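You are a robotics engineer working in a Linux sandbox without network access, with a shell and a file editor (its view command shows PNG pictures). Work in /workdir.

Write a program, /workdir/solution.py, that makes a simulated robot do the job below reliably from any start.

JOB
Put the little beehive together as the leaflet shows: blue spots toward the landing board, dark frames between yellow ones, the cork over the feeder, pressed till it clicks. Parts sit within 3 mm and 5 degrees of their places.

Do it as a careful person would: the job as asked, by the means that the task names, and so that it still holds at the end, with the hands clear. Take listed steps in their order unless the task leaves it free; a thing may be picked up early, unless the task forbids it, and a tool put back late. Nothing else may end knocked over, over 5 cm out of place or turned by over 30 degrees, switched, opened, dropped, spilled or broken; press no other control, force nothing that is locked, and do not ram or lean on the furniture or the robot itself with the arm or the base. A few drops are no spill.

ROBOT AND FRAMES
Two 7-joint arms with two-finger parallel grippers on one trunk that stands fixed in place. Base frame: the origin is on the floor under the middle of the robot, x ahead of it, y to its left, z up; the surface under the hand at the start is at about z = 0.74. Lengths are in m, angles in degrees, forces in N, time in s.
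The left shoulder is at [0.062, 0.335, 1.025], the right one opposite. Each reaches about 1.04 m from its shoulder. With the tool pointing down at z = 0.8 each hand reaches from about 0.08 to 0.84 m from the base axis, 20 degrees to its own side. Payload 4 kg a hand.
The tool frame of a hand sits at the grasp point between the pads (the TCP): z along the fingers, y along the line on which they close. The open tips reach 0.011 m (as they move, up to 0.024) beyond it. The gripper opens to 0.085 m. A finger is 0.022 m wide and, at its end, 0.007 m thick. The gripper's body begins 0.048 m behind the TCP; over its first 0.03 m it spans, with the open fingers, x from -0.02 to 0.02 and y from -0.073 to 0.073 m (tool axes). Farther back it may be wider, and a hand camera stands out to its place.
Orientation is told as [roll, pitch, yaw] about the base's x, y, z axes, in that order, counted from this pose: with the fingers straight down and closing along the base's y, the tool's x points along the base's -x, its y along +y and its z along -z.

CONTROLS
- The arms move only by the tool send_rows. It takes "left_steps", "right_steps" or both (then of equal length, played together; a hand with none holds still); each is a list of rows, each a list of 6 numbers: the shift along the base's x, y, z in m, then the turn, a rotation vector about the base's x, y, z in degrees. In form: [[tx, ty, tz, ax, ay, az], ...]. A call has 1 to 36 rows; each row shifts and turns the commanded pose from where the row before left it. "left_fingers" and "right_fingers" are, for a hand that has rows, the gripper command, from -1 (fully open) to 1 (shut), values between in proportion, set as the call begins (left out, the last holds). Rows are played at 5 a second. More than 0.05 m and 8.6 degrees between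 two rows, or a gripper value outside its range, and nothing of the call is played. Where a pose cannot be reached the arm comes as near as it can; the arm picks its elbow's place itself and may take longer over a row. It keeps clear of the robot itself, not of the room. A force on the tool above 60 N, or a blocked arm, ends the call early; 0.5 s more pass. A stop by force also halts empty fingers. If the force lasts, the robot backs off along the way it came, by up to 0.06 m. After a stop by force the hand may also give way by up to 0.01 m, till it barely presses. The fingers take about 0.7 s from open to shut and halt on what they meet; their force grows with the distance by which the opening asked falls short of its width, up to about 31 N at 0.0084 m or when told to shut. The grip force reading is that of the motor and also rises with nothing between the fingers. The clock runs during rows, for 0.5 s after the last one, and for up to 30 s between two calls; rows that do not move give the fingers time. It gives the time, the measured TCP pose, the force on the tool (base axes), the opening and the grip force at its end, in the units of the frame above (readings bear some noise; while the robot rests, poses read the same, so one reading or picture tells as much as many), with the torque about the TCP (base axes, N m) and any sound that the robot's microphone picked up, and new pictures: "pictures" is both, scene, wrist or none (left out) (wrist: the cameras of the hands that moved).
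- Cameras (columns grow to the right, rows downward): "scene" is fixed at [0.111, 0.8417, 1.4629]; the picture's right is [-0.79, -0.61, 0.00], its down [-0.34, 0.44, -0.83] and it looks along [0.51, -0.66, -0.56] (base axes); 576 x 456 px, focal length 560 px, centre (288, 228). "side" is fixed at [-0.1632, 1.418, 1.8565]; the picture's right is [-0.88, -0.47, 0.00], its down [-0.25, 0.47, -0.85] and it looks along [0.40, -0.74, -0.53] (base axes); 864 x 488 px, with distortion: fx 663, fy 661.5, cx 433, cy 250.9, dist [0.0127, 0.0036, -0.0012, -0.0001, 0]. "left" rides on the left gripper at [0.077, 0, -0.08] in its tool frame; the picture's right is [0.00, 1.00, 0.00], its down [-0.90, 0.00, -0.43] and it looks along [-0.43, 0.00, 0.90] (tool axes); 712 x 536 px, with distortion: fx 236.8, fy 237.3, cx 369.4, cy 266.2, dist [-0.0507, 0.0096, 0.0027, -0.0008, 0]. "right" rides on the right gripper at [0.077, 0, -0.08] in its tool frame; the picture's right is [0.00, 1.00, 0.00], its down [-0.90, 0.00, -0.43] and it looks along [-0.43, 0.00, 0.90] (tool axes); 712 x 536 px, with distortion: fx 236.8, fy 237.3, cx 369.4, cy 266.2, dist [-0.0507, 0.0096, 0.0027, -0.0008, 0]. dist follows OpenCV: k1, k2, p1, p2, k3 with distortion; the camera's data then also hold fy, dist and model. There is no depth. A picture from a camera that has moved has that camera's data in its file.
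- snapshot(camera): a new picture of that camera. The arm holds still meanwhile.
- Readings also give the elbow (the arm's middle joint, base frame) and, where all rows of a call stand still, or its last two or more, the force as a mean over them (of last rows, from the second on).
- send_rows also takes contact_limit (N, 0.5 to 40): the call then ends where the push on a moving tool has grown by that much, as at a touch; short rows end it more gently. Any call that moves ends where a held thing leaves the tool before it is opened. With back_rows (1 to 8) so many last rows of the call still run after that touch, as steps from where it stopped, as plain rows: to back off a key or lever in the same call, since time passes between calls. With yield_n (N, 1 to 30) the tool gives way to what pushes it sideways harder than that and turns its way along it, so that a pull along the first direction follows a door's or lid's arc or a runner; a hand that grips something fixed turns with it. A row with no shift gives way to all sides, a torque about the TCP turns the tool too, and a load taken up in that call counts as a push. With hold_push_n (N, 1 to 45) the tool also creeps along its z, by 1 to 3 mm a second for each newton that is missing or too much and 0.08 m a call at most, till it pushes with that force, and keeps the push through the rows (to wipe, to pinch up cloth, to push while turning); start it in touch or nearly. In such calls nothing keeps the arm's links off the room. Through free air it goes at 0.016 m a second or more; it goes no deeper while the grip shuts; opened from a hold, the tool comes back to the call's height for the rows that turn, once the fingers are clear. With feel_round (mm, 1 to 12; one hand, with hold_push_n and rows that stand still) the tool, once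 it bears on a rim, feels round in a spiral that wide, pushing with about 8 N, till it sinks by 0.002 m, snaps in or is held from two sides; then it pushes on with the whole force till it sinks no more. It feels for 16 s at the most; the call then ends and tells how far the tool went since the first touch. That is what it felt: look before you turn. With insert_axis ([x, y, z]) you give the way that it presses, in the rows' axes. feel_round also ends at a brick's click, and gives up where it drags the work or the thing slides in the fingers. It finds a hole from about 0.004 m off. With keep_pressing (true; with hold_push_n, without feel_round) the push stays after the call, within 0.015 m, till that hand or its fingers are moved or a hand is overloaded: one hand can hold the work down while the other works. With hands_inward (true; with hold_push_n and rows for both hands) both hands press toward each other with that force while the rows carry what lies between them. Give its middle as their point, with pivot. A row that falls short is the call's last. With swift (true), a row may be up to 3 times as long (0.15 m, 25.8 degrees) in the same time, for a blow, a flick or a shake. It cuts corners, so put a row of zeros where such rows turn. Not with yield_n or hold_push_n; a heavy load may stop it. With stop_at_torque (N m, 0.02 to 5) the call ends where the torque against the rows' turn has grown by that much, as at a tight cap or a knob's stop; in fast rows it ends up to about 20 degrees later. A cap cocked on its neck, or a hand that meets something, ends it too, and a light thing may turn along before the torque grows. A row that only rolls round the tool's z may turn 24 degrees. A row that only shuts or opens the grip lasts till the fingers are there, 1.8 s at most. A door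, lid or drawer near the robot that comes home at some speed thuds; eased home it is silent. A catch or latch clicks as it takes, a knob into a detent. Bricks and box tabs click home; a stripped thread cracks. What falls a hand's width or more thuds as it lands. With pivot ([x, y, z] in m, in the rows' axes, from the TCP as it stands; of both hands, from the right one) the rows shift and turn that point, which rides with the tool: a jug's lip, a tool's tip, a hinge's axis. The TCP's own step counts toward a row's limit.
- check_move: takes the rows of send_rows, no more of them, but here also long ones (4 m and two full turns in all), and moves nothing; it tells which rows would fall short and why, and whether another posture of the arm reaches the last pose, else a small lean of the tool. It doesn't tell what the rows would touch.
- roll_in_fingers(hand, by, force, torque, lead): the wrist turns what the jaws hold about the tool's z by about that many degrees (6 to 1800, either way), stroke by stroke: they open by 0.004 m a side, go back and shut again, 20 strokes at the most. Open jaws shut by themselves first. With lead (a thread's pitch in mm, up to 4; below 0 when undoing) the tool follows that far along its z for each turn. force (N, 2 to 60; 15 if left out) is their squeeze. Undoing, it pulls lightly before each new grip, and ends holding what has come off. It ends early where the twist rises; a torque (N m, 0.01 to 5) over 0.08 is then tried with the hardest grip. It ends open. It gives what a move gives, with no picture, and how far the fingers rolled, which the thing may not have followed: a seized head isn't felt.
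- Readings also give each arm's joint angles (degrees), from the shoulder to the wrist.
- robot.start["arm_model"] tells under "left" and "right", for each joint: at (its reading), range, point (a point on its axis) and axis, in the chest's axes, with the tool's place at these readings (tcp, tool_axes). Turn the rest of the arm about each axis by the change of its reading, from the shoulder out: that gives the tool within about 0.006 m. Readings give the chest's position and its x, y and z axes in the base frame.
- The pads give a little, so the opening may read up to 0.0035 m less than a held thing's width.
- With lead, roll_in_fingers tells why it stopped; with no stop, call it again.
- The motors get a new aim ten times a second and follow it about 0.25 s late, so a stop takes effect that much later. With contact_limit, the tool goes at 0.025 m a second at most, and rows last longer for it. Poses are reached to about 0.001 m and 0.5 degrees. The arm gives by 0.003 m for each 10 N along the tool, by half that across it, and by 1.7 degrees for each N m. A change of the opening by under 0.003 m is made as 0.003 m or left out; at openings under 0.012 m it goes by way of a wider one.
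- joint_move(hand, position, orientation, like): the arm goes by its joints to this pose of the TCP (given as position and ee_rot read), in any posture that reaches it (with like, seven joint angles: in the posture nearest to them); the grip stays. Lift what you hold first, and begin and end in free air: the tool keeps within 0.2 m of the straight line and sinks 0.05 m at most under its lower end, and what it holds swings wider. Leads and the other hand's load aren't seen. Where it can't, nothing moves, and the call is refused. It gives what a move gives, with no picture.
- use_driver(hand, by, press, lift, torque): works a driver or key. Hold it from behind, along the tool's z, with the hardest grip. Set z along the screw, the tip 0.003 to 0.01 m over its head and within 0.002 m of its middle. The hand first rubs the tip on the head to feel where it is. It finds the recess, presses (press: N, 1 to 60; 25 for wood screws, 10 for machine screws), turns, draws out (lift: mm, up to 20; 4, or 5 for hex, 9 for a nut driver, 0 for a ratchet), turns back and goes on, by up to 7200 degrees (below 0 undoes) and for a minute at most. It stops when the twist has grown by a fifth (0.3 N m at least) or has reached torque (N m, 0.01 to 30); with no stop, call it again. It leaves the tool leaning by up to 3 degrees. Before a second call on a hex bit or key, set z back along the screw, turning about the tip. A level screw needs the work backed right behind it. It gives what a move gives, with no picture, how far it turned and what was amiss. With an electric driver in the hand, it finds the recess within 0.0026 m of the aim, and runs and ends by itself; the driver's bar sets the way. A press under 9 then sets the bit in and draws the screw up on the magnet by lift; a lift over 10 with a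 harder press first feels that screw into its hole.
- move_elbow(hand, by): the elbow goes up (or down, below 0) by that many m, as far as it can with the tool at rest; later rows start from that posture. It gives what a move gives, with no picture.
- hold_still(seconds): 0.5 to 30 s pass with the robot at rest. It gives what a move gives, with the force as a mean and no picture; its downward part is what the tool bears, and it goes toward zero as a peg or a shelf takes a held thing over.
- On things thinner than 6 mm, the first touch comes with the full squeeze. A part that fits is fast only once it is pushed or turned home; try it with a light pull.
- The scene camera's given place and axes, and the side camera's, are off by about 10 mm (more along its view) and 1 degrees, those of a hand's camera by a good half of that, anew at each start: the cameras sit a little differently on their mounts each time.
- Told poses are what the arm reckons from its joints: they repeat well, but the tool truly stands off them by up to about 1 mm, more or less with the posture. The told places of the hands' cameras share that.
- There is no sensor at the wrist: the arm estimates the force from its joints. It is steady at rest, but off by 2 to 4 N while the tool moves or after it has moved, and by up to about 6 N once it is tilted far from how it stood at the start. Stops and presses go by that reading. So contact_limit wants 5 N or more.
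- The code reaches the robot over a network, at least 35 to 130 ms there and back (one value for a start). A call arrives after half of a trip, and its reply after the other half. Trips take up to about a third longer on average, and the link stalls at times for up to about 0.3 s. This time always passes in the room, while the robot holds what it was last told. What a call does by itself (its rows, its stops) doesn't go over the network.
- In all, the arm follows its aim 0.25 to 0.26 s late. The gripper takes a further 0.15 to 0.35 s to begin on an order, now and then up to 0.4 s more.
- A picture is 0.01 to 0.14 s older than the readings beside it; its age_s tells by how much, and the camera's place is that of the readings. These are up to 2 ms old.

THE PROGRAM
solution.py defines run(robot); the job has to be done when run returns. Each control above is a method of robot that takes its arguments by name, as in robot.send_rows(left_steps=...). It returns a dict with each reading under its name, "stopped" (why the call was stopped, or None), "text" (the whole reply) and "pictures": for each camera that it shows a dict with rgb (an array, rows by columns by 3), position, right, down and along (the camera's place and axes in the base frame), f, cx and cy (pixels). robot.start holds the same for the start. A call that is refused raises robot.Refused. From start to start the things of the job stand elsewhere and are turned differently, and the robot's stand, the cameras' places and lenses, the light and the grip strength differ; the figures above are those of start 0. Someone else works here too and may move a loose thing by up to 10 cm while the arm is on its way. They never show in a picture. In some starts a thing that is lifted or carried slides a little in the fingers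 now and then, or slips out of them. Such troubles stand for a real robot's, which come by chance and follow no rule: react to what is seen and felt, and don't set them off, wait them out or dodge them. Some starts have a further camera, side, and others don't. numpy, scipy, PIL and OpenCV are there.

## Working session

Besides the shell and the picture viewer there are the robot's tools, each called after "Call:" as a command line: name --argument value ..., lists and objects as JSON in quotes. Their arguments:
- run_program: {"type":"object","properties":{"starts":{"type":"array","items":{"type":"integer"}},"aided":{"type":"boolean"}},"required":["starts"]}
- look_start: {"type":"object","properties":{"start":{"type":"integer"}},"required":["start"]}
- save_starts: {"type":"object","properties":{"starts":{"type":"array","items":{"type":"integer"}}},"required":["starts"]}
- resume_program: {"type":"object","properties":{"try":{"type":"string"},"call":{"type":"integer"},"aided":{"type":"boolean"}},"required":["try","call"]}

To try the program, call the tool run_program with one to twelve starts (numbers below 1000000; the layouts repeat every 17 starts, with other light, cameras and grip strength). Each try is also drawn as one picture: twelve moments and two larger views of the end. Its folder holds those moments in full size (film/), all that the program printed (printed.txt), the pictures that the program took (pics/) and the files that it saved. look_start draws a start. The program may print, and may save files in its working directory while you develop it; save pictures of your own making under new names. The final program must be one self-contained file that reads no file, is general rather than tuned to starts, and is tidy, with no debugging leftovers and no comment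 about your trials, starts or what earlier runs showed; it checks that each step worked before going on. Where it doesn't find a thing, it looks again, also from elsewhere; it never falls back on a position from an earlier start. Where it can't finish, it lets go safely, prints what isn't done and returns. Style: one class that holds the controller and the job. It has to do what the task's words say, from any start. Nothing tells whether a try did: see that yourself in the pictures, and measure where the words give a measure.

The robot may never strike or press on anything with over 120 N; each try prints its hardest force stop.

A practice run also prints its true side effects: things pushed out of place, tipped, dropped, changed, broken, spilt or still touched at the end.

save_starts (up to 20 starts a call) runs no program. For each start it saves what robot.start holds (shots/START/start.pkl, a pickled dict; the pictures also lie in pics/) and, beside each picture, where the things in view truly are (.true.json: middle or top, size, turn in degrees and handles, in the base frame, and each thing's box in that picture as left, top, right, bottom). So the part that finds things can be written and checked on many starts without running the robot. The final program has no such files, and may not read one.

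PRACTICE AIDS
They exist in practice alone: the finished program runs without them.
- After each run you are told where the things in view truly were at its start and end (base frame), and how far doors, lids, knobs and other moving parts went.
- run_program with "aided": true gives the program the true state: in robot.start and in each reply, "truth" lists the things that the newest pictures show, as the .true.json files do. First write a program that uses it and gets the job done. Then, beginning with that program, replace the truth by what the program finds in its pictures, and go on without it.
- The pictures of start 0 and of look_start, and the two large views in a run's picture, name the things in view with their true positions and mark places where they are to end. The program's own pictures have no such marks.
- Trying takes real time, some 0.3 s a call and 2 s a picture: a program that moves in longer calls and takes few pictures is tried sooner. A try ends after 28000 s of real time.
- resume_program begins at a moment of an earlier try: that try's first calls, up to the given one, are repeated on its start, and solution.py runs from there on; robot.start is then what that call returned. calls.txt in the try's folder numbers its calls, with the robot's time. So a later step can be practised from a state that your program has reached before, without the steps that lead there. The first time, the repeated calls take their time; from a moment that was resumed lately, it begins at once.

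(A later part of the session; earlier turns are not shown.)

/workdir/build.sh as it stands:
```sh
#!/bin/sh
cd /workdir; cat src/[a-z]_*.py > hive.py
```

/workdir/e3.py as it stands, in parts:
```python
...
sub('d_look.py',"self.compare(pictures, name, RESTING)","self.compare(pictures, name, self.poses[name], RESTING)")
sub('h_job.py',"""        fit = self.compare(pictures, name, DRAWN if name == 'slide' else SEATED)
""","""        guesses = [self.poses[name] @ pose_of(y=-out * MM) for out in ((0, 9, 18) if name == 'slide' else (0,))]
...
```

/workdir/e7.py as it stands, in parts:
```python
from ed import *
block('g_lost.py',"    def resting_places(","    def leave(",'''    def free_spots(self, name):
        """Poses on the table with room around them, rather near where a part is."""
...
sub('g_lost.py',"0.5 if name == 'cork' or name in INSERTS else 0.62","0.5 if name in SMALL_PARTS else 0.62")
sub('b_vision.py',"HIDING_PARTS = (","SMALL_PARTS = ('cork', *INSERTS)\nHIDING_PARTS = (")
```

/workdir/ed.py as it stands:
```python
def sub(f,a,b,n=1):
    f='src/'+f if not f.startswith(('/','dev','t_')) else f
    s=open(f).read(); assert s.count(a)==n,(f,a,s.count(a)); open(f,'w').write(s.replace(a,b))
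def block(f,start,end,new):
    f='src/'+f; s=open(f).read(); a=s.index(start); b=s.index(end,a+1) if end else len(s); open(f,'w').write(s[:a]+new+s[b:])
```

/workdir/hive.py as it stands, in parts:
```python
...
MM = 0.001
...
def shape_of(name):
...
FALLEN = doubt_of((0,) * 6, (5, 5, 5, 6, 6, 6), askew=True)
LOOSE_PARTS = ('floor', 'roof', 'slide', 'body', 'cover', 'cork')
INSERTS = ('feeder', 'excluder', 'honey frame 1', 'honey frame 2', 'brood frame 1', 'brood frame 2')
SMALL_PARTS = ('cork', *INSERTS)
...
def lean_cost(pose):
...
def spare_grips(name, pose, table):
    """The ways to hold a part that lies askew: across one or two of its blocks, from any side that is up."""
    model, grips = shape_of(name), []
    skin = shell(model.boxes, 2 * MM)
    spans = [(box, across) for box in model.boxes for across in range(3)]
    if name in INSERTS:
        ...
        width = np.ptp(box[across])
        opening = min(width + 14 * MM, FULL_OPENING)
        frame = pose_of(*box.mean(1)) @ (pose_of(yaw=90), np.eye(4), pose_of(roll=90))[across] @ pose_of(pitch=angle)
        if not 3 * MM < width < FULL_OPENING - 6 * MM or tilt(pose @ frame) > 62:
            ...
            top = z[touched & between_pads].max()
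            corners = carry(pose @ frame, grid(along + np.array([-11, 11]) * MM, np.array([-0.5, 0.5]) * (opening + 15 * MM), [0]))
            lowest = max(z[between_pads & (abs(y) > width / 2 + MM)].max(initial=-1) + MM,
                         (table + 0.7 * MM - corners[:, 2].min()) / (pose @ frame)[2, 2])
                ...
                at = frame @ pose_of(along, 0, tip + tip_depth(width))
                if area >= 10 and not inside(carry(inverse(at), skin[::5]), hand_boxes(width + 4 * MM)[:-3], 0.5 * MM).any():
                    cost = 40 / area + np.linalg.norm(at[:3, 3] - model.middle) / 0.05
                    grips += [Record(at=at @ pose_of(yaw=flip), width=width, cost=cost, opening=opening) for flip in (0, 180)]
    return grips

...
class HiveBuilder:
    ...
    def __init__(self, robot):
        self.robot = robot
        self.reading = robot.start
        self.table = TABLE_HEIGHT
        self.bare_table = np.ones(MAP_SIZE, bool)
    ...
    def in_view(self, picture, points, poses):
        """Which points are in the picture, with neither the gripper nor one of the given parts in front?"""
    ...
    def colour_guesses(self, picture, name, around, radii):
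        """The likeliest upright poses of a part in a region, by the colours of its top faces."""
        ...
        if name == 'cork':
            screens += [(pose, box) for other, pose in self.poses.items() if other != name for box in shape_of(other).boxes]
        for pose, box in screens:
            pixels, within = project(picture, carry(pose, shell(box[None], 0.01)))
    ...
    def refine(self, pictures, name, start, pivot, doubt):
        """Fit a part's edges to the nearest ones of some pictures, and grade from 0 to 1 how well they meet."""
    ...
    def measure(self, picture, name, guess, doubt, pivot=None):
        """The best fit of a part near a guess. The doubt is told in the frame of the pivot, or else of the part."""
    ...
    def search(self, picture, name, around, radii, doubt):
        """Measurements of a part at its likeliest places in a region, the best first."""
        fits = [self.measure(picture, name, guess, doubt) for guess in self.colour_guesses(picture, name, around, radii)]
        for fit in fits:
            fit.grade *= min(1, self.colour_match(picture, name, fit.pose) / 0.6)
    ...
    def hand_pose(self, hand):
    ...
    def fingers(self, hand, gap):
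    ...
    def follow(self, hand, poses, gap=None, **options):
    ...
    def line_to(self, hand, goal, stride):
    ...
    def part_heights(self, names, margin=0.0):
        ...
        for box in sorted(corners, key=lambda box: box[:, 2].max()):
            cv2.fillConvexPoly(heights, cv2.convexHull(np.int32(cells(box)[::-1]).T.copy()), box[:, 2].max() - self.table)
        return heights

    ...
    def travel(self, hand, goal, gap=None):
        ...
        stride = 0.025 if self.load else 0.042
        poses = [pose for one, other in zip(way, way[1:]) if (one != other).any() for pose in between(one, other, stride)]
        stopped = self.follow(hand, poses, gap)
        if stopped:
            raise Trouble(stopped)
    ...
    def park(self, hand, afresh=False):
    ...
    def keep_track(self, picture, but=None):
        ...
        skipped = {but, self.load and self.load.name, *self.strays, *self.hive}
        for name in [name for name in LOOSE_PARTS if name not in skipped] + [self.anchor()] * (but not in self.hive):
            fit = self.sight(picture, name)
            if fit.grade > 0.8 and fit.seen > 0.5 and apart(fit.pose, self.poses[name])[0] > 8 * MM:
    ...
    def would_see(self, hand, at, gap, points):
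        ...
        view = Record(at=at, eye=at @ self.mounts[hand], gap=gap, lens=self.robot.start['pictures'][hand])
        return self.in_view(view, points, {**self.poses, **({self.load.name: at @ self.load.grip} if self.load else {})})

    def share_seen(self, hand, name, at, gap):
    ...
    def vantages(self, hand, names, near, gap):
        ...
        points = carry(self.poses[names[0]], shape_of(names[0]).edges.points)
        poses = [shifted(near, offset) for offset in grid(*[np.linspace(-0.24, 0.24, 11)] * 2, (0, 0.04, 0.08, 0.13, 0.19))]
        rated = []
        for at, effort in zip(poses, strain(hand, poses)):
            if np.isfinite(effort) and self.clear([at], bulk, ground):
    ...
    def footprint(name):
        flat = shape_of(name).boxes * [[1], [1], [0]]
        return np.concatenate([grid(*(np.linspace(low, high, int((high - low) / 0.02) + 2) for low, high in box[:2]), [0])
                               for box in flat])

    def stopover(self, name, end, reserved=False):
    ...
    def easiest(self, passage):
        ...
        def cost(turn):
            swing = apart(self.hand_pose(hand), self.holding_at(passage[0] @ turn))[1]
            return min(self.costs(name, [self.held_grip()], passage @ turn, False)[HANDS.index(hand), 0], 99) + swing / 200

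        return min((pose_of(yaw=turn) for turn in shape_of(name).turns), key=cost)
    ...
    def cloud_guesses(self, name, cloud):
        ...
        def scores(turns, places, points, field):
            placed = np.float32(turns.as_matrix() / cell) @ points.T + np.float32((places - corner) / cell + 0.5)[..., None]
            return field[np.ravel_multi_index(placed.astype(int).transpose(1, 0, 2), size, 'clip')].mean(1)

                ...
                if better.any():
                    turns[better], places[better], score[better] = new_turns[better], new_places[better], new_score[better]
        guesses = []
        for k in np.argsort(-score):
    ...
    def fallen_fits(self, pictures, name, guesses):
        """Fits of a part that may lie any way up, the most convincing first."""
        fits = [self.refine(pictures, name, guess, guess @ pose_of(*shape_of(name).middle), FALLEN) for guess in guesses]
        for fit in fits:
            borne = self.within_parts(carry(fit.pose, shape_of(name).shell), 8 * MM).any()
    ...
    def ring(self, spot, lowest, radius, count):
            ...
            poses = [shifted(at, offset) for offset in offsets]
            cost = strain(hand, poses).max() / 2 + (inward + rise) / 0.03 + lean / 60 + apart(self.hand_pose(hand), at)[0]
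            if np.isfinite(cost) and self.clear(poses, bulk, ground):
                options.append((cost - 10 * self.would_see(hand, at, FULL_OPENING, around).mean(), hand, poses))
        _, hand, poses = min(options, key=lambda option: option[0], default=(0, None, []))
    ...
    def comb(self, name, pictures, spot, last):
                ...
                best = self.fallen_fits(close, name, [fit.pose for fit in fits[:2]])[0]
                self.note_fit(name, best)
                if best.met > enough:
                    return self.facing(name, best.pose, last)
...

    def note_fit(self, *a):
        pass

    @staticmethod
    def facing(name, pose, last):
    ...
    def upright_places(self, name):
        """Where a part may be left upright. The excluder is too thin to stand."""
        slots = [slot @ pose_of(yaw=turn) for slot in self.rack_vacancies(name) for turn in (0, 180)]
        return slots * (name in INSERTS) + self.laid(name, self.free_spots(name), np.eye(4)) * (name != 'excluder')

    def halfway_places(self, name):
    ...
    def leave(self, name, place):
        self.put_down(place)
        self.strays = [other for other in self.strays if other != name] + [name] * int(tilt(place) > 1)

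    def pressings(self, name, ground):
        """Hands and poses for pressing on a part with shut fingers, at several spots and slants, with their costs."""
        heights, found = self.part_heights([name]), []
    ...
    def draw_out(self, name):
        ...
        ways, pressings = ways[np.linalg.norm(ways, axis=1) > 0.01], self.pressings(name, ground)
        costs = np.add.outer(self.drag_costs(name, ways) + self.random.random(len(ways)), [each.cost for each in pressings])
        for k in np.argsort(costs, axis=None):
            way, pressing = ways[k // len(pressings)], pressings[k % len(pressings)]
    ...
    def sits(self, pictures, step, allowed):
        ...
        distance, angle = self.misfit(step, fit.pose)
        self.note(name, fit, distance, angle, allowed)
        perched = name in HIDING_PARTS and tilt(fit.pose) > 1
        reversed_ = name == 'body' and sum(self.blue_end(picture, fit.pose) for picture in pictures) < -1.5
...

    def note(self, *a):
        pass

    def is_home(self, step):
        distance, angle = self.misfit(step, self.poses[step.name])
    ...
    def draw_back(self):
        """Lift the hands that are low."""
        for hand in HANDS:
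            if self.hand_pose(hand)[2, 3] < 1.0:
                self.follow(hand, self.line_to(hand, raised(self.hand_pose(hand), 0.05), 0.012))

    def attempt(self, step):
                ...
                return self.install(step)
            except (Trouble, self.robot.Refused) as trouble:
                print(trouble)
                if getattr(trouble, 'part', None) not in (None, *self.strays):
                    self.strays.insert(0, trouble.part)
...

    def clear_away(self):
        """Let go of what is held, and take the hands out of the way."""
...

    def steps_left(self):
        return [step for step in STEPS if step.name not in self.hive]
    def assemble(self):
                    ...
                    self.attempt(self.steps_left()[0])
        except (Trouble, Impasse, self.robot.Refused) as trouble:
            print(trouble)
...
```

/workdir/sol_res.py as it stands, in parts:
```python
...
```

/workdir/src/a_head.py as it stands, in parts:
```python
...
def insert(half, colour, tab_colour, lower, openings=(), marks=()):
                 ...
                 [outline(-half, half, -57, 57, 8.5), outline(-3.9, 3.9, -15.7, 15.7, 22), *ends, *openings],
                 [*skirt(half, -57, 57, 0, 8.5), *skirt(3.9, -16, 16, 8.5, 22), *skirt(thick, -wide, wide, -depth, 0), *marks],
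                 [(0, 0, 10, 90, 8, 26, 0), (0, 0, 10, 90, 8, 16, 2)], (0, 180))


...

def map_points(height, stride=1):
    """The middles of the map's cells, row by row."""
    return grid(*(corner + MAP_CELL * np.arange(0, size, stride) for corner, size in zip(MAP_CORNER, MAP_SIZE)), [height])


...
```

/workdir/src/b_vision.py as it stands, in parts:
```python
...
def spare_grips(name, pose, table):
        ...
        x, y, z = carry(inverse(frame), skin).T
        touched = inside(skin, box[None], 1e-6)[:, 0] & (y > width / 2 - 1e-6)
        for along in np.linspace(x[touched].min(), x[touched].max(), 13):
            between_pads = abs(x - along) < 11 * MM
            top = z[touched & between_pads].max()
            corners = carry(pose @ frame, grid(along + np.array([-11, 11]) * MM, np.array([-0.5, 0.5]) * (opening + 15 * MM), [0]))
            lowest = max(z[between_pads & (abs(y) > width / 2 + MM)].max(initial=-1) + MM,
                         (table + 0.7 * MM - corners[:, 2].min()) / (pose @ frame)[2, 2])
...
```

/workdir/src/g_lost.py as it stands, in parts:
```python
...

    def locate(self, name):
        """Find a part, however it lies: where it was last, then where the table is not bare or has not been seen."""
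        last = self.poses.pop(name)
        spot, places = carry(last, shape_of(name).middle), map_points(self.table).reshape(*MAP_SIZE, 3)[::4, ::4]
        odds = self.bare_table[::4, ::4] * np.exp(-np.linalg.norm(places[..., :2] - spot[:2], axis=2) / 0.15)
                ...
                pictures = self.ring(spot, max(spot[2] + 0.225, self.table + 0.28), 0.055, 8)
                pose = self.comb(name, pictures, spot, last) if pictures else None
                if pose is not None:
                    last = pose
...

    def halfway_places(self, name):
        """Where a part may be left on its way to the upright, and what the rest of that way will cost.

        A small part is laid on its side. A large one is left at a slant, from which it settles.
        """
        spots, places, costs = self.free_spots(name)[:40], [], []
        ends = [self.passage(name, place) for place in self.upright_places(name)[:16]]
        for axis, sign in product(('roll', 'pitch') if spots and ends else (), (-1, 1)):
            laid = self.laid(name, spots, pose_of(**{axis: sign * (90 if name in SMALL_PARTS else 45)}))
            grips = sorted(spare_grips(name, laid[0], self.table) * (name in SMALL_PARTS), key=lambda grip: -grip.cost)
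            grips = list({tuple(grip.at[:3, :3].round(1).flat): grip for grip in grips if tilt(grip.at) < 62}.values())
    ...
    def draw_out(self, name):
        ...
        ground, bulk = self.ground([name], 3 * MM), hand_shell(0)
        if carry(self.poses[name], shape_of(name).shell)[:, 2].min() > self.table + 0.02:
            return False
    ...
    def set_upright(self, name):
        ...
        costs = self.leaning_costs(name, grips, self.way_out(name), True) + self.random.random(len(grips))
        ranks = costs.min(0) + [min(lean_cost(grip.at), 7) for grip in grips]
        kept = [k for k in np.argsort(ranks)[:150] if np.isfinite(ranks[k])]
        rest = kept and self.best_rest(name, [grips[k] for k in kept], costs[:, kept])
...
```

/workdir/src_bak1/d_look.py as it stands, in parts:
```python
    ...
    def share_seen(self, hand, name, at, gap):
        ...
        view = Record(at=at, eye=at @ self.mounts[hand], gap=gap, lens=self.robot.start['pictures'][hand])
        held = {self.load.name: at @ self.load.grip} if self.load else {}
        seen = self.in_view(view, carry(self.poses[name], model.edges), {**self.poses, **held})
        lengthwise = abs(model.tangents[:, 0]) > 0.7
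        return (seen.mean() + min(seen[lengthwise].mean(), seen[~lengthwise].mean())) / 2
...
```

```bash
cd /workdir; python - <<'E'
from ed import *
sub('b_vision.py',"""        touched = inside(skin, box[None], 1e-6)[:, 0] & (y > width / 2 - 1e-6)
""","""        touched = inside(skin, box[None], 1e-6)[:, 0] & (y > width / 2 - 1e-6)
        under_fingers = (abs(y) > width / 2 + MM) & (abs(y) < width / 2 + 40 * MM)
""")
sub('b_vision.py',"z[between_pads & (abs(y) > width / 2 + MM)].max(initial=-1)","z[between_pads & under_fingers].max(initial=-1)")
E
./build.sh; time timeout 550 python t_over2.py
```

```text
1712 Counter({(8, 45): 424, (8, 15): 416, (8, 30): 400, (8, 60): 256, (8, 0): 216})
1204 Counter({(8, 15): 388, (8, 30): 312, (8, 45): 219, (8, 0): 216, (8, 60): 69})
Counter({(8, 0): 70, (8, 15): 68, (8, 30): 12})
45 roll -1 651 7.6
45 roll 1 377 13.4
45 pitch -1 1348 6.9
45 pitch 1 1006 9.8
58 roll -1 2451 4.8
58 roll 1 1219 9.4
58 pitch -1 1966 3.8
58 pitch 1 1457 6.6
90 roll -1 11342 3.1
90 roll 1 10551 2.9
90 pitch -1 10682 2.3
90 pitch 1 11257 3.9
real	0m11.980s
user	0m16.050s
sys	0m0.137s
```

```bash
cd /workdir; python - <<'E'
from ed import *
sub('g_lost.py',"""        A small part is laid on its side. A large one is left at a slant, from which it settles.
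        \"\"\"
""","""        A small part, or a box that lies upside down, is laid on its side. Others are left at a slant, and settle.
        \"\"\"
        on_side = name in SMALL_PARTS or name in ('body', 'roof') and tilt(self.poses[name]) > 120
""")
sub('g_lost.py',"sign * (90 if name in SMALL_PARTS else 45)","sign * (90 if on_side else 45)")
sub('g_lost.py',"self.table) * (name in SMALL_PARTS), key","self.table) * on_side, key")
sub('g_lost.py',"""        last = self.poses.pop(name)
        spot, places""","""        last = self.poses[name]
        left_on_its_side = tilt(last) > 80 and self.clearance(name) < 5 * MM
        if not left_on_its_side:
            del self.poses[name]
        spot, places""")
sub('g_lost.py',"""                pose = self.comb(name, pictures, spot, last) if pictures else None
""","""                self.poses.pop(name, None)
                pose = self.comb(name, pictures, spot, last) if pictures else None
""")
sub('g_lost.py',"""    def locate(self, name):""","""    def clearance(self, name):
        \"\"\"How far a part is above the table.\"\"\"
        return carry(self.poses[name], shape_of(name).shell)[:, 2].min() - self.table

    def locate(self, name):""")
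sub('g_lost.py',"""        if carry(self.poses[name], shape_of(name).shell)[:, 2].min() > self.table + 0.02:""","""        if self.clearance(name) > 0.02:""")
E
./build.sh; timeout 570 python t_over.py
```

```text
[727.0 272.0 816.6 | 180.0 0.1 135.0]Traceback (most recent call last):
  File "/workdir/t_over.py", line 3, in <module>
    f=Fake(b); go(f,'roof','real')
               ~~^^^^^^^^^^^^^^^^^
  File "/workdir/t_drag.py", line 7, in go
    try: f.set_upright(name)
         ~~~~~~~~~~~~~^^^^^^
  File "/workdir/hive.py", line 1769, in set_upright
    rest = kept and self.best_rest(name, [grips[k] for k in kept], costs[:, kept])
                    ~~~~~~~~~~~~~~^^^^^^^^^^^^^^^^^^^^^^^^^^^^^^^^^^^^^^^^^^^^^^^^
  File "/workdir/hive.py", line 1683, in best_rest
    or self.cheapest_rest(name, grips, costs, *self.halfway_places(name)))
                                               ~~~~~~~~~~~~~~~~~~~^^^^^^
  File "/workdir/hive.py", line 1644, in halfway_places
    grips = sorted(spare_grips(name, laid[0], self.table) * on_side, key=lambda grip: -grip.cost)
                   ~~~~~~~~~~~~~~~~~~~~~~~~~~~~~~~~~~~~~~~^~~~~~~~~
TypeError: can't multiply sequence by non-int of type 'numpy.bool'
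```

```bash
cd /workdir; python - <<'E'
from ed import *
sub('g_lost.py',"""            grips = sorted(spare_grips(name, laid[0], self.table) * on_side, key=lambda grip: -grip.cost)
""","""            grips = sorted(spare_grips(name, laid[0], self.table), key=lambda grip: -grip.cost) if on_side else []
""")
E
./build.sh; timeout 570 python t_over.py
```

```text
[727.0 272.0 816.6 | 180.0 0.1 135.0]
real roof [727.0 272.0 816.6 | 180.0 0.1 135.0] -> [660.0 357.5 857.7 | 90.0 -90.0 0.0] ['ro:l150'] w 8 25s
real roof [660.0 357.5 857.7 | 90.0 -90.0 0.0] -> [660.0 380.0 739.7 | 0.0 0.0 105.0] ['ro:l150', 'ro:l45'] w 18 5s
roof [500.0 320.0 814.7 | 180.0 0.0 -30.0] -> [520.0 397.5 857.7 | 90.0 -90.0 0.0] tilt 90 ['ro:l150'] 27s
roof [600.0 400.0 814.7 | 180.0 0.0 -105.0] -> [510.3 456.2 857.7 | 105.0 -90.0 0.0] tilt 90 ['ro:l165'] 29s
roof [509.1 335.7 810.7 | 151.0 0.0 -30.0] -> [490.3 416.2 857.7 | 75.0 90.0 0.0] tilt 90 ['ro:l165'] 26s
roof [617.6 395.3 810.7 | 151.0 0.0 -105.0] -> [560.0 437.5 857.7 | 90.0 -90.0 0.0] tilt 90 ['ro:l150'] 25s
roof [467.5 338.8 857.7 | 30.0 90.0 0.0] -> [600.0 400.0 739.7 | 0.0 0.0 -90.0] tilt 0 ['ro:l59'] 5s
roof [609.7 436.2 857.7 | 105.0 90.0 0.0] -> [540.0 360.0 739.7 | 0.0 0.0 30.0] tilt 0 ['ro:r45'] 5s
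roof [518.8 352.5 817.7 | 90.0 0.0 -30.0] -> [533.1 365.6 790.9 | 45.0 0.0 15.0] tilt 45 ['ro:l105'] 6s
roof [636.2 390.3 817.7 | 90.0 0.0 -105.0] -> [546.9 434.4 790.9 | 45.0 0.0 -165.0] tilt 45 ['ro:l105'] 5s
body [680.0 -320.0 842.7 | -180.0 0.0 -75.0] -> [646.7 -389.7 803.7 | 90.0 -0.0 165.0] tilt 90 ['bo:r165'] 14s
body [580.0 -440.0 842.7 | 180.0 0.0 165.0] -> [500.0 -368.5 803.7 | -90.0 0.0 180.0] tilt 90 ['bo:r165'] 14s
slide [657.9 -245.9 772.1 | 175.0 0.0 -75.0] there is no getting at the slide
slide [671.4 339.8 772.1 | 175.0 0.0 150.0] there is no getting at the slide
cover [680.0 -280.0 769.7 | -180.0 0.0 -75.0] there is no getting at the cover
cover [580.0 -440.0 769.7 | 180.0 0.0 165.0] there is no getting at the cover
```

```bash
cd /workdir; python - <<'E'
from ed import *
sub('g_lost.py',"""        on_side = name in SMALL_PARTS or name in ('body', 'roof') and tilt(self.poses[name]) > 120
        spots, places, costs = self.free_spots(name)[:40], [], []
""","""        on_side, spots, places, costs = self.goes_by_its_side(name), self.free_spots(name)[:40], [], []
""")
sub('g_lost.py',"""    def halfway_places(self, name):
        \"\"\"Where a part may be left on its way to the upright, and what the rest of that way will cost.

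        A small part, or a box that lies upside down, is laid on its side. Others are left at a slant, and settle.
        \"\"\"
""","""    def goes_by_its_side(self, name):
        \"\"\"Whether a part is laid on its side on its way to the upright. If not, it is left at a slant, and settles.\"\"\"
        return name in SMALL_PARTS or name in ('body', 'roof') and tilt(self.poses[name]) > 120

    def halfway_places(self, name):
        \"\"\"Where a part may be left on its way to the upright, and what the rest of that way will cost.\"\"\"
""")
sub('g_lost.py',"""        ranks = costs.min(0) + [min(lean_cost(grip.at), 7) for grip in grips]
""","""        leans = np.array([lean_cost(grip.at) for grip in grips])
        ranks = costs.min(0) + (leans.clip(0, 7) if self.goes_by_its_side(name) else leans)
""")
E
./build.sh; sed -i "s/^f=Fake(b); go(f,'roof','real')//; s/for name,turns in .*/for name,turns in (('slide',[pose_of(roll=175)]),('roof',[pose_of(roll=90)]),('body',[pose_of(roll=90),pose_of(pitch=90)])):/" t_over.py; timeout 570 python t_over.py; echo '{"run":"033_start54","call":426}' > res.json; cp sol_res.py solution.py
```

```text
[727.0 272.0 816.6 | 180.0 0.1 135.0]
slide [657.9 -245.9 772.1 | 175.0 0.0 -75.0] there is no getting at the slide
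slide [671.4 339.8 772.1 | 175.0 0.0 150.0] there is no getting at the slide
roof [518.8 352.5 817.7 | 90.0 0.0 -30.0] -> [533.1 365.6 790.9 | 45.0 0.0 15.0] tilt 45 ['ro:l105'] 6s
roof [636.2 390.3 817.7 | 90.0 0.0 -105.0] -> [546.9 434.4 790.9 | 45.0 0.0 -165.0] tilt 45 ['ro:l105'] 5s
body [729.7 -306.7 803.7 | 90.0 0.0 -75.0] -> [680.0 -320.0 739.7 | 0.0 0.0 0.0] tilt 0 ['bo:l45'] 2s
body [566.7 -489.7 803.7 | 90.0 -0.0 165.0] -> [600.0 -400.0 739.7 | 0.0 0.0 75.0] tilt 0 ['bo:l45'] 2s
body [666.7 -270.3 844.7 | 75.0 90.0 0.0] -> [720.0 -240.0 739.7 | 0.0 0.0 75.0] tilt 0 ['bo:r45'] 2s
body [629.7 -453.3 844.7 | -165.0 90.0 0.0] -> [600.0 -360.0 739.7 | 0.0 0.0 -90.0] tilt 0 ['bo:l45'] 2s
```

Call:
resume_program --try "033_start54" --call 426 --aided true

```text
start 54: the program ran to its end; ended at 1173 s after 97 calls; force stops 0; side effects: none; picture: runs/034_start54/film.png
truly, at the start (base frame, m): hive floor middle [0.677, 0.083, 0.756], turned 4.0 degrees; floor slide middle [0.422, 0.097, 0.752], turned -85.0 degrees; hive body middle [0.422, 0.408, 0.791], turned -94.0 degrees; honey frame middle [0.42, -0.067, 0.793], turned -90.0 degrees; brood frame middle [0.42, -0.152, 0.793], turned -90.0 degrees; brood frame middle [0.42, -0.277, 0.793], turned -90.0 degrees; honey frame middle [0.42, -0.235, 0.793], turned -90.0 degrees; queen excluder middle [0.42, -0.193, 0.794], turned -90.0 degrees; hive feeder middle [0.42, -0.109, 0.794], turned -90.0 degrees; inner cover middle [0.696, -0.123, 0.755], turned 29.0 degrees; hive roof middle [0.648, 0.32, 0.778], turned -86.0 degrees; feed cork middle [0.534, -0.295, 0.752], turned -50.0 degrees
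truly, at the end (base frame, m): hive floor middle [0.563, 0.092, 0.756], turned 2.0 degrees; floor slide middle [0.582, 0.069, 0.757], turned 2.0 degrees; hive body middle [0.581, 0.093, 0.818], turned 2.0 degrees; honey frame middle [0.507, 0.09, 0.818], turned -178.0 degrees; brood frame middle [0.539, 0.092, 0.818], turned -178.0 degrees; brood frame middle [0.57, 0.093, 0.818], turned -178.0 degrees; honey frame middle [0.603, 0.093, 0.818], turned -178.0 degrees; queen excluder middle [0.627, 0.094, 0.819], turned -178.0 degrees; hive feeder middle [0.653, 0.096, 0.819], turned -178.0 degrees; inner cover middle [0.581, 0.093, 0.879], turned 2.0 degrees; hive roof middle [0.582, 0.094, 0.9], turned 2.0 degrees; feed cork middle [0.653, 0.095, 0.882], turned 15.0 degrees
```

```bash
cd /workdir; grep -v "^PIC\|  send" runs/034_start54/log.txt | cut -c1-200 | head -60
```

```text
=== SETTLE ['roof']  (call 426)
  RING first 137 [0.727  0.272  0.8777] 1.1026516491298 0.055 8
  RING first 145 [0.7272 0.2724 0.7792] 0.967023089687912 0.06 4
  FOUND roof met 0.74 s 0.45 [727.1 272.2 816.3 | -179.8 0.1 135.0] tilt 180 true tilt 180 err [0.1 0.1 0.8]
=== UPRIGHT roof  (call 450)
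== lift roof left cost 2.0 w 8 [-28.7 68.5 -3.8 | 180.0 -30.0 0.0] lean 30
== put_down [630.3 476.2 857.7 | 105.0 -90.0 0.0]
  look rack True g 1.00 s 0.50 chg [0.2 -6.9 0.0 | 0.0 0.0 1.0] 
  held roof chg [0.0 0.0 0.0 | 0.0 0.0 0.0] err [19.6 -33.2 120.0 | 123.5 -89.8 175.4]
  RING first 151 [0.64   0.44   0.9757] 1.2006516540173808 0.055 8
  RING first 159 [0.6314 0.4645 0.8581] 1.1273025879555598 0.06 4
  FOUND roof met 0.81 s 0.36 [622.5 500.6 853.9 | 1.1 84.1 -76.3] tilt 84 true tilt 84 err [-0.4  0.2 -0.3]
=== UPRIGHT roof  (call 488)
== lift roof left cost 1.3 w 18 [-10.9 0.0 81.0 | 0.0 30.0 0.0] lean 54
== put_down [620.0 520.0 739.7 | 0.0 0.0 -105.0]
  look rack False g 0.00 s 0.00 chg [-0.0 -0.0 0.0 | 0.0 0.0 0.0] 
  held roof chg [0.0 0.0 0.0 | 0.0 0.0 0.0] err [0.7 -0.6 4.8 | -0.2 0.0 -0.4]
=== INSTALL roof  (call 501)
  look roof True g 0.68 s 0.70 chg [0.6 -1.0 0.0 | 0.0 0.0 -0.1] err [0.0 0.9 -0.3 | 0.0 0.0 -0.1]
== lift roof left cost 0.0 w 18 [0.0 0.0 84.9 | 0.0 0.0 0.0] lean 0
  look cover True g 0.91 s 0.83 chg [-0.4 -0.1 0.0 | 0.0 0.0 0.0] err [-0.4 0.3 -0.3 | 0.0 0.0 0.1]
  held roof chg [-0.0 -0.0 0.0 | 0.0 0.0 -0.0] err [0.2 0.2 -0.3 | 0.2 0.0 0.4]
  look cover False g 0.00 s 0.00 chg [-0.0 0.0 0.0 | 0.0 0.0 -0.0] err [-0.4 0.3 -0.3 | 0.0 0.0 0.1]
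  held roof chg [0.0 0.0 0.0 | -0.0 0.0 0.0] err [-0.3 0.2 0.8 | 0.2 0.0 0.2]
  LOWER high 0.3
  CHECK roof g 0.80 s 0.96 off 1.8 0.3 allowed 4 err [0.4 0.3 -0.0 | 0.2 0.1 0.0]
```

View /workdir/runs/034_start54/film.png

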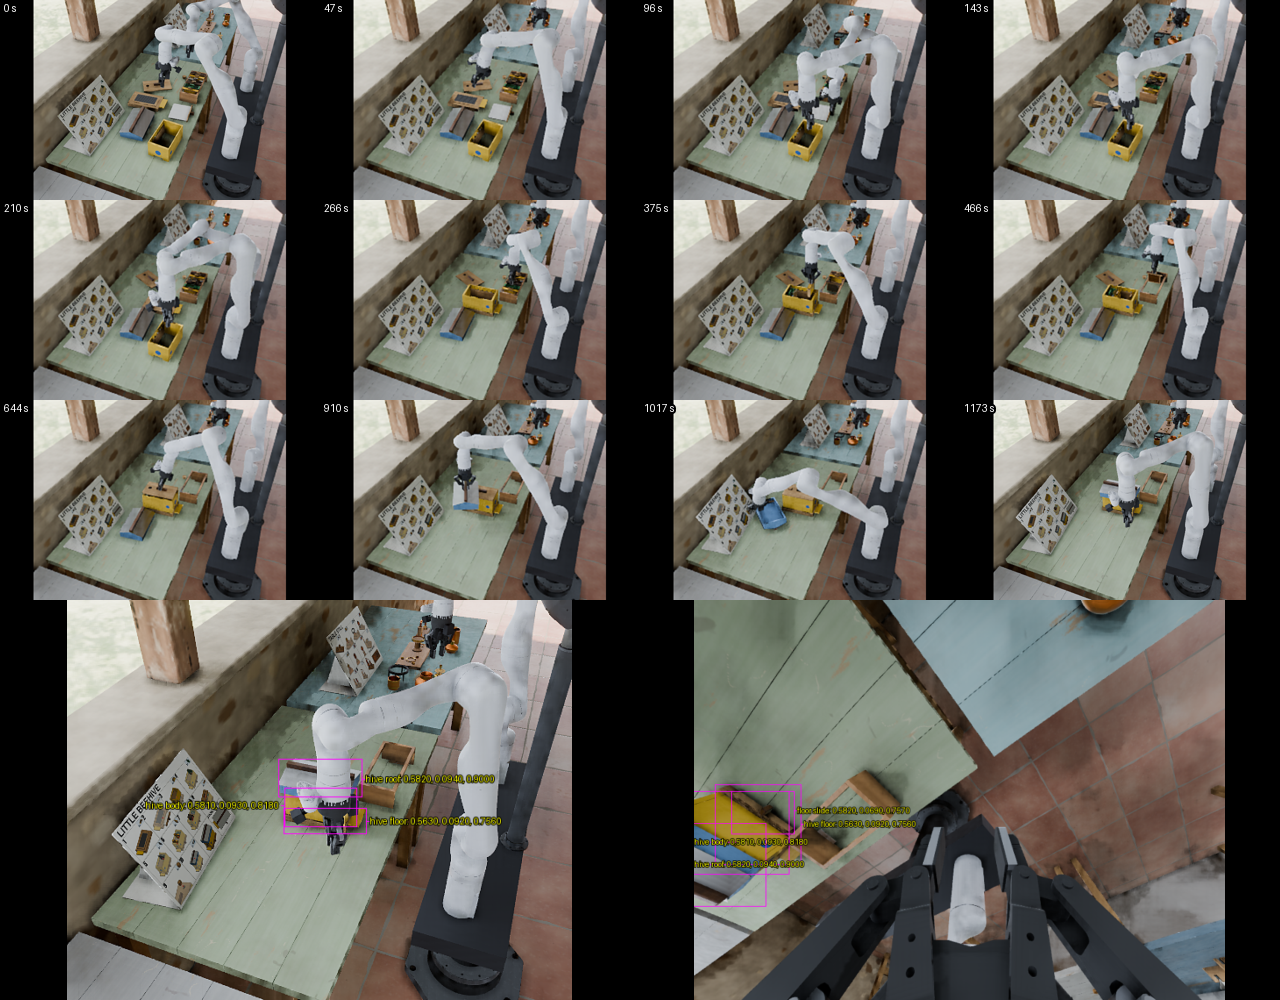

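```bash
cd /workdir; cat t_study.py; cat sm.sh lg.sh t_rep.py; python -m pyflakes hive.py; awk 'length>120{print FILENAME":"FNR": "length}' src/*.py; ls runs | tr '\n' ' '; df -h /workdir | tail -1
```

```text
import sys,time
from dev import *
from devrun import nums
def loadrun(run,n,idx=range(1,11)):
    b=HiveBuilder(Record(start=pickle.load(open(f'runs/{run}_start{n}/start.pkl','rb')) if n>16 else load(n))); pics=[]
    for i in idx:
        d=pickle.load(open(f'runs/{run}_start{n}/p{i:03d}.pkl','rb')); b.reading=d['reading']; pics.append(b.picture_from(d['hand'],d['lens']))
    return b,pics
def report(b,T):
    out=[]
    for k,p in b.poses.items():
        cands=[t for kk,t in T.items() if kk.rstrip(' 12')==k.rstrip(' 12')]
        t=min(cands,key=lambda t:apart(t,p)[0]); e=numbers_of(inverse(t)@p); tn=len(shape_of(k).turns)
        out.append('%s %.1f %.1f %.1f'%(k[:4],*((p-t)[:2,3]*1e3),wrapped(e[5]*tn)/tn))
    print('  ',' | '.join(out))
if __name__=='__main__':
  for n in map(int,sys.argv[2:]):
    b,pics=loadrun(sys.argv[1],n); m0=dict(b.mounts); t=time.time()
    print(n,'missing',b.study(pics),'time %.1f'%(time.time()-t),'table',b.table)
    pickle.dump({k:getattr(b,k) for k in('poses','mounts','table','bare_table')},open(f'pics/world{n}.pkl','wb'))
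    report(b,start_truth(n%17))
    im=np.dstack([b.bare_table*120]*3).astype(np.uint8); im[...,1]=np.maximum(im[...,1],(b.part_heights(b.poses)>0)*255)
    cv2.imwrite(f'pics/map{n}.png',im[::-1,::-1])
#!/bin/sh
# short account of the troubles in some runs
for d in /workdir/runs/$1*; do echo "#### $(basename $d)"; grep "DROPS\|###\|TROUBLE\|FOUND\|draw_out\|regrip\|put_down\|MOVED\|Error\|^missing \['" $d/log.txt | sed 's/!!! TROUBLE Trouble//' | cut -c1-${2:-125} | uniq | head -${3:-30}; grep "not done" $d/printed.txt; done
#!/bin/sh
grep -v "  send\|^PIC" /workdir/runs/$1/log.txt | grep -v "^  File\|^    " | cut -c1-${2:-150}
from dev import *
from devrun import nums
import json,sys
def plain(run,ref):
    start=pickle.load(open(f'runs/{ref}/start.pkl','rb')); b=HiveBuilder(Record(start=start)); nominal=dict(b.mounts)
    b.__dict__.update(pickle.load(open(f'runs/{ref}/world.pkl','rb')))
    def pic(k,gap):
        f=glob.glob(f'runs/{run}/pics/{k:03d}_*.png')[0]; hand=f.split('_')[-1][:-4]; j=json.load(open(f[:-3]+'json'))
        lens=dict(j,rgb=cv2.imread(f)[...,::-1].copy())
        eye=pose_of(*j['position']); eye[:3,:3]=Rotation.from_matrix(np.array([j['right'],j['down'],j['along']]).T).as_matrix()
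        n=numbers_of(eye@inverse(nominal[hand]))
        b.reading=dict(b.reading); b.reading.update({hand+'_position':n[:3],hand+'_ee_rot':n[3:],hand+'_finger_gap':gap})
        return b.picture_from(hand,lens)
    return b,pic
if __name__=='__main__':
    b,pic=plain('029_start50','030_start50')
    b.poses['floor']=pose_of(.6325,.22,b.table); del b.poses['cover']
    for first,rest in ((71,(76,78,82,86,89,99)),(119,(122,124,135,139,141,151))):
        p=pic(first,.013); g=min(grips_of('slide'),key=lambda g:g.cost+abs(wrapped(yaw_of(g.at)-90))/100); taken=inverse(g.at)
        print(nums(p.at),nums(g.at))
        fit=b.measure(p,'slide',p.at@taken,TAKEN,p.at); print('taken g %.2f s %.2f'%(fit.grade,fit.seen),nums(inverse(p.at@taken)@fit.pose))
        b.load=Record(name='slide',hand='left',width=.013,taken=taken,grip=taken,semblance=inverse(p.at)@fit.pose)
        for k in rest:
            p=pic(k,.013); pivot=level(p.at,p.at[2,3]); looked=p.at@b.load.semblance
            f=b.measure(p,'slide',looked,SWUNG,pivot); f0=b.refine([p],'slide',looked,pivot,SWUNG)
            b.measure_load(p); print(k,'g %.2f s %.2f met %.2f'%(f.grade,f.seen,f.met),nums(inverse(pivot)@f.pose@inverse(looked)@pivot),'| plain g %.2f'%f0.grade,nums(inverse(pivot)@f0.pose@inverse(looked)@pivot),b.has_slid())
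src/a_head.py:221: 127
src/a_head.py:344: 122
src/b_vision.py:115: 131
src/b_vision.py:121: 125
src/b_vision.py:123: 126
src/b_vision.py:224: 124
src/b_vision.py:343: 121
src/c_move.py:67: 122
src/c_move.py:130: 122
src/d_look.py:94: 121
src/d_look.py:106: 124
src/e_handle.py:70: 122
src/e_handle.py:150: 123
src/g_lost.py:64: 124
src/g_lost.py:85: 123
src/g_lost.py:98: 121
src/g_lost.py:116: 122
src/g_lost.py:337: 124
002_start3 003_start7 004_start7 005_start7 006_start2 007_start2 008_start7 009_start1 010_start15 010_start16 010_start7 010_start8 011_start17 011_start18 011_start19 011_start20 011_start21 011_start22 012_start22 013_start22 014_start22 015_start22 016_start22 017_start22 018_start22 019_start22 020_start23 020_start24 020_start25 020_start26 020_start27 020_start28 021_start28 022_start29 022_start30 022_start31 022_start33 022_start37 022_start42 023_start29 023_start30 023_start31 023_start37 024_start31 024_start33 024_start37 025_start43 025_start44 025_start45 026_start43 027_start43 028_start46 028_start47 028_start48 028_start49 029_start50 029_start51 030_start50 031_start49 032_start48 033_start52 033_start53 033_start54 033_start55 034_start54 /dev/vda        252G   11G   72G  13% /
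python3.13: No module named pyflakes
```

```bash
cd /workdir; python - <<'E'
from ed import *
# stubs
sub('g_lost.py',"                self.note_fit(name, best)\n","")
sub('g_lost.py',"    def note_fit(self, *a):\n        pass\n\n","")
sub('h_job.py',"        self.note(name, fit, distance, angle, allowed)\n","")
sub('h_job.py',"    def note(self, *a):\n        pass\n\n","")
# long lines
sub('a_head.py',"""                 [*skirt(half, -57, 57, 0, 8.5), *skirt(3.9, -16, 16, 8.5, 22), *skirt(thick, -wide, wide, -depth, 0), *marks],
""","""                 [*skirt(half, -57, 57, 0, 8.5), *skirt(3.9, -16, 16, 8.5, 22),
                  *skirt(thick, -wide, wide, -depth, 0), *marks],
""")
sub('a_head.py',"""    return grid(*(corner + MAP_CELL * np.arange(0, size, stride) for corner, size in zip(MAP_CORNER, MAP_SIZE)), [height])
""","""    return grid(*(corner + MAP_CELL * np.arange(size) for corner, size in zip(MAP_CORNER, MAP_SIZE)), [height])
""")
sub('a_head.py',"def map_points(height, stride=1):","def map_points(height):")
sub('b_vision.py',"""            corners = carry(pose @ frame, grid(along + np.array([-11, 11]) * MM, np.array([-0.5, 0.5]) * (opening + 15 * MM), [0]))
""","""            corners = carry(pose @ frame, grid(along + sides * 11 * MM, sides * (opening / 2 + 7.5 * MM), [0]))
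""")
sub('b_vision.py',"""    skin = shell(model.boxes, 2 * MM)
""","""    skin, sides = shell(model.boxes, 2 * MM), np.array([-1, 1])
""")
sub('b_vision.py',"""                if area >= 10 and not inside(carry(inverse(at), skin[::5]), hand_boxes(width + 4 * MM)[:-3], 0.5 * MM).any():
                    cost = 40 / area + np.linalg.norm(at[:3, 3] - model.middle) / 0.05
                    grips += [Record(at=at @ pose_of(yaw=flip), width=width, cost=cost, opening=opening) for flip in (0, 180)]
""","""                if area >= 10 and not inside(carry(inverse(at), skin[::5]), gripper, 0.5 * MM).any():
                    cost = 40 / area + np.linalg.norm(at[:3, 3] - model.middle) / 0.05
                    grips += [Record(at=at @ pose_of(yaw=flip), width=width, cost=cost, opening=opening)
                              for flip in (0, 180)]
""")
sub('b_vision.py',"""        opening = min(width + 14 * MM, FULL_OPENING)
""","""        opening, gripper = min(width + 14 * MM, FULL_OPENING), hand_boxes(width + 4 * MM)[:-3]
""")
sub('b_vision.py',"""            screens += [(pose, box) for other, pose in self.poses.items() if other != name for box in shape_of(other).boxes]
""","""            screens += [(self.poses[other], box) for other in set(self.poses) - {name} for box in shape_of(other).boxes]
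""")
sub('b_vision.py',"""        fits = [self.measure(picture, name, guess, doubt) for guess in self.colour_guesses(picture, name, around, radii)]
""","""        guesses = self.colour_guesses(picture, name, around, radii)
        fits = [self.measure(picture, name, guess, doubt) for guess in guesses]
""")
sub('c_move.py',"""            cv2.fillConvexPoly(heights, cv2.convexHull(np.int32(cells(box)[::-1]).T.copy()), box[:, 2].max() - self.table)
""","""            hull = cv2.convexHull(np.int32(cells(box)[::-1]).T.copy())
            cv2.fillConvexPoly(heights, hull, box[:, 2].max() - self.table)
""")
sub('c_move.py',"""        poses = [pose for one, other in zip(way, way[1:]) if (one != other).any() for pose in between(one, other, stride)]
        stopped = self.follow(hand, poses, gap)
""","""        legs = [(one, other) for one, other in zip(way, way[1:]) if (one != other).any()]
        stopped = self.follow(hand, [pose for leg in legs for pose in between(*leg, stride)], gap)
""")
sub('d_look.py',"""        return self.in_view(view, points, {**self.poses, **({self.load.name: at @ self.load.grip} if self.load else {})})
""","""        held = {self.load.name: at @ self.load.grip} if self.load else {}
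        return self.in_view(view, points, {**self.poses, **held})
""")
sub('d_look.py',"""        poses = [shifted(near, offset) for offset in grid(*[np.linspace(-0.24, 0.24, 11)] * 2, (0, 0.04, 0.08, 0.13, 0.19))]
        rated = []
""","""        offsets = grid(*[np.linspace(-0.24, 0.24, 11)] * 2, (0, 0.04, 0.08, 0.13, 0.19))
        poses, rated = [shifted(near, offset) for offset in offsets], []
""")
sub('e_handle.py',"""        flat = shape_of(name).boxes * [[1], [1], [0]]
        return np.concatenate([grid(*(np.linspace(low, high, int((high - low) / 0.02) + 2) for low, high in box[:2]), [0])
                               for box in flat])
""","""        \"\"\"Points all over the ground that an upright part covers, in its own frame.\"\"\"
        return np.concatenate([grid(*(np.linspace(low, high, int((high - low) / 0.02) + 2) for low, high in box), [0])
                               for box in shape_of(name).boxes[:, :2]])
""")
sub('e_handle.py',"""            return min(self.costs(name, [self.held_grip()], passage @ turn, False)[HANDS.index(hand), 0], 99) + swing / 200
""","""            effort = self.costs(name, [self.held_grip()], passage @ turn, False)[HANDS.index(hand), 0]
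            return min(effort, 99) + swing / 200
""")
sub('g_lost.py',"""            placed = np.float32(turns.as_matrix() / cell) @ points.T + np.float32((places - corner) / cell + 0.5)[..., None]
""","""            origins = np.float32((places - corner) / cell + 0.5)
            placed = np.float32(turns.as_matrix() / cell) @ points.T + origins[..., None]
""")
sub('g_lost.py',"""                    turns[better], places[better], score[better] = new_turns[better], new_places[better], new_score[better]
""","""                    turns[better], places[better] = new_turns[better], new_places[better]
                    score[better] = new_score[better]
""")
sub('g_lost.py',"""        fits = [self.refine(pictures, name, guess, guess @ pose_of(*shape_of(name).middle), FALLEN) for guess in guesses]
""","""        middle = pose_of(*shape_of(name).middle)
        fits = [self.refine(pictures, name, guess, guess @ middle, FALLEN) for guess in guesses]
""")
sub('g_lost.py',"""            cost = strain(hand, poses).max() / 2 + (inward + rise) / 0.03 + lean / 60 + apart(self.hand_pose(hand), at)[0]
""","""            cost = strain(hand, poses).max() / 2 + (inward + rise) / 0.03 + lean / 60
            cost += apart(self.hand_pose(hand), at)[0]
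""")
sub('g_lost.py',"""        costs = np.add.outer(self.drag_costs(name, ways) + self.random.random(len(ways)), [each.cost for each in pressings])
""","""        way_costs = self.drag_costs(name, ways) + self.random.random(len(ways))
        costs = np.add.outer(way_costs, [pressing.cost for pressing in pressings])
""")
# clearer idioms
sub('g_lost.py',"""        slots = [slot @ pose_of(yaw=turn) for slot in self.rack_vacancies(name) for turn in (0, 180)]
        return slots * (name in INSERTS) + self.laid(name, self.free_spots(name), np.eye(4)) * (name != 'excluder')
""","""        places = [] if name == 'excluder' else self.laid(name, self.free_spots(name), np.eye(4))
        if name in INSERTS:
            places += [slot @ pose_of(yaw=turn) for slot in self.rack_vacancies(name) for turn in (0, 180)]
        return places
""")
sub('g_lost.py',"""        self.strays = [other for other in self.strays if other != name] + [name] * int(tilt(place) > 1)
""","""        self.strays = [other for other in self.strays if other != name]
        if tilt(place) > 1:
            self.strays.append(name)
""")
sub('d_look.py',"""        for name in [name for name in LOOSE_PARTS if name not in skipped] + [self.anchor()] * (but not in self.hive):
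""","""        names = [name for name in LOOSE_PARTS if name not in skipped]
        for name in names if but in self.hive else [*names, self.anchor()]:
""")
block('h_job.py',"    def clear_away(self):","    def steps_left(self):",'''    def let_go(self):
        """Lower the held part until it rests on something, and open the fingers."""
        name, hand = self.load.name, self.load.hand
        self.feel(hand, raised(self.hand_pose(hand), -self.clearance(name) - 6 * MM), 5)
        self.release(self.poses[name])

    def clear_away(self):
        """Leave what is held, and take the hands out of the way."""
        for leave_load in (self.put_back, self.put_back, self.let_go, self.let_go):
            try:
                if self.load:
                    leave_load()
                for hand in HANDS:
                    self.park(hand)
                return
            except self.mishaps:
                self.draw_back()

''')
sub('h_job.py',"""            except (Trouble, self.robot.Refused) as trouble:
                print(trouble)
""","""            except self.mishaps as trouble:
                print(trouble)
""")
sub('h_job.py',"except (Trouble, Impasse, self.robot.Refused) as trouble:","except (Impasse, *self.mishaps) as trouble:")
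sub('b_vision.py',"""        self.reading = robot.start
""","""        self.mishaps = (Trouble, robot.Refused, ValueError, LookupError, cv2.error)
        self.reading = robot.start
""")
sub('h_job.py',"""        \"\"\"Lift the hands that are low.\"\"\"
        for hand in HANDS:
            if self.hand_pose(hand)[2, 3] < 1.0:
                self.follow(hand, self.line_to(hand, raised(self.hand_pose(hand), 0.05), 0.012))
""","""        \"\"\"Lift the hands that are low.\"\"\"
        for hand in HANDS:
            if self.hand_pose(hand)[2, 3] < 1.0:
                self.follow(hand, self.line_to(hand, raised(self.hand_pose(hand), 0.05), 0.012))
""")
E
./build.sh; awk 'length>120{print FILENAME":"FNR": "length}' src/*.py; grep -n "map_points(" hive.py | cut -c1-120
cat > t_unused.py <<'E'
import ast,re,collections
src=open('hive.py').read(); t=ast.parse(src)
names=collections.Counter(re.findall(r'[A-Za-z_]\w*',src))
for n in ast.walk(t):
    if isinstance(n,(ast.FunctionDef,ast.ClassDef)) and names[n.name]<2: print('unused def',n.name)
    if isinstance(n,ast.alias) and names[n.asname or n.name]<2: print('unused import',n.name)
    if isinstance(n,ast.FunctionDef):
        st={x.id for x in ast.walk(n) if isinstance(x,ast.Name) and isinstance(x.ctx,ast.Store)}|{a.arg for a in n.args.args}
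        ld={x.id for x in ast.walk(n) if isinstance(x,ast.Name) and isinstance(x.ctx,ast.Load)}
        if st-ld-{'_','self'}: print(n.name,st-ld)
for n in t.body:
    if isinstance(n,ast.Assign):
        for x in ast.walk(n):
            if isinstance(x,ast.Name) and isinstance(x.ctx,ast.Store) and names[x.id]<2: print('unused const',x.id)
E
python t_unused.py; grep -n "Record(start" *.py | cut -c1-100
```

```text
343:def map_points(height):
804:        points, votes = map_points(self.table), np.zeros(MAP_SIZE)
1599:        spot, places = carry(last, shape_of(name).middle), map_points(self.table).reshape(*MAP_SIZE, 3)[::4, ::4]
1729:        points = map_points(self.table + 0.025)
unused def run
colour_guesses {'score'}
dev.py:36:    b=HiveBuilder(Record(start=pickle.load(open(f'runs/{run}/start.pkl','rb'))))
dev.py:45:    b=HiveBuilder(Record(start=pickle.load(open(f'runs/{run}/start.pkl','rb'))))
t3.py:6:    s=load(n); b=HiveBuilder(Record(start=s)); P=start_truth(n)
t_col.py:6:    s=load(n); b=HiveBuilder(Record(start=s)); P=start_truth(n)
t_col2.py:8:    b=HiveBuilder(Record(start=load(7)))
t_lay.py:13:    b=HiveBuilder(Record(start=load(n))); b.poses=start_truth(n); b.rack_places=[b.poses
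t_rep.py:5:    start=pickle.load(open(f'runs/{ref}/start.pkl','rb')); b=HiveBuilder(Record(start=sta
t_study.py:5:    b=HiveBuilder(Record(start=pickle.load(open(f'runs/{run}_start{n}/start.pkl','rb'))
```

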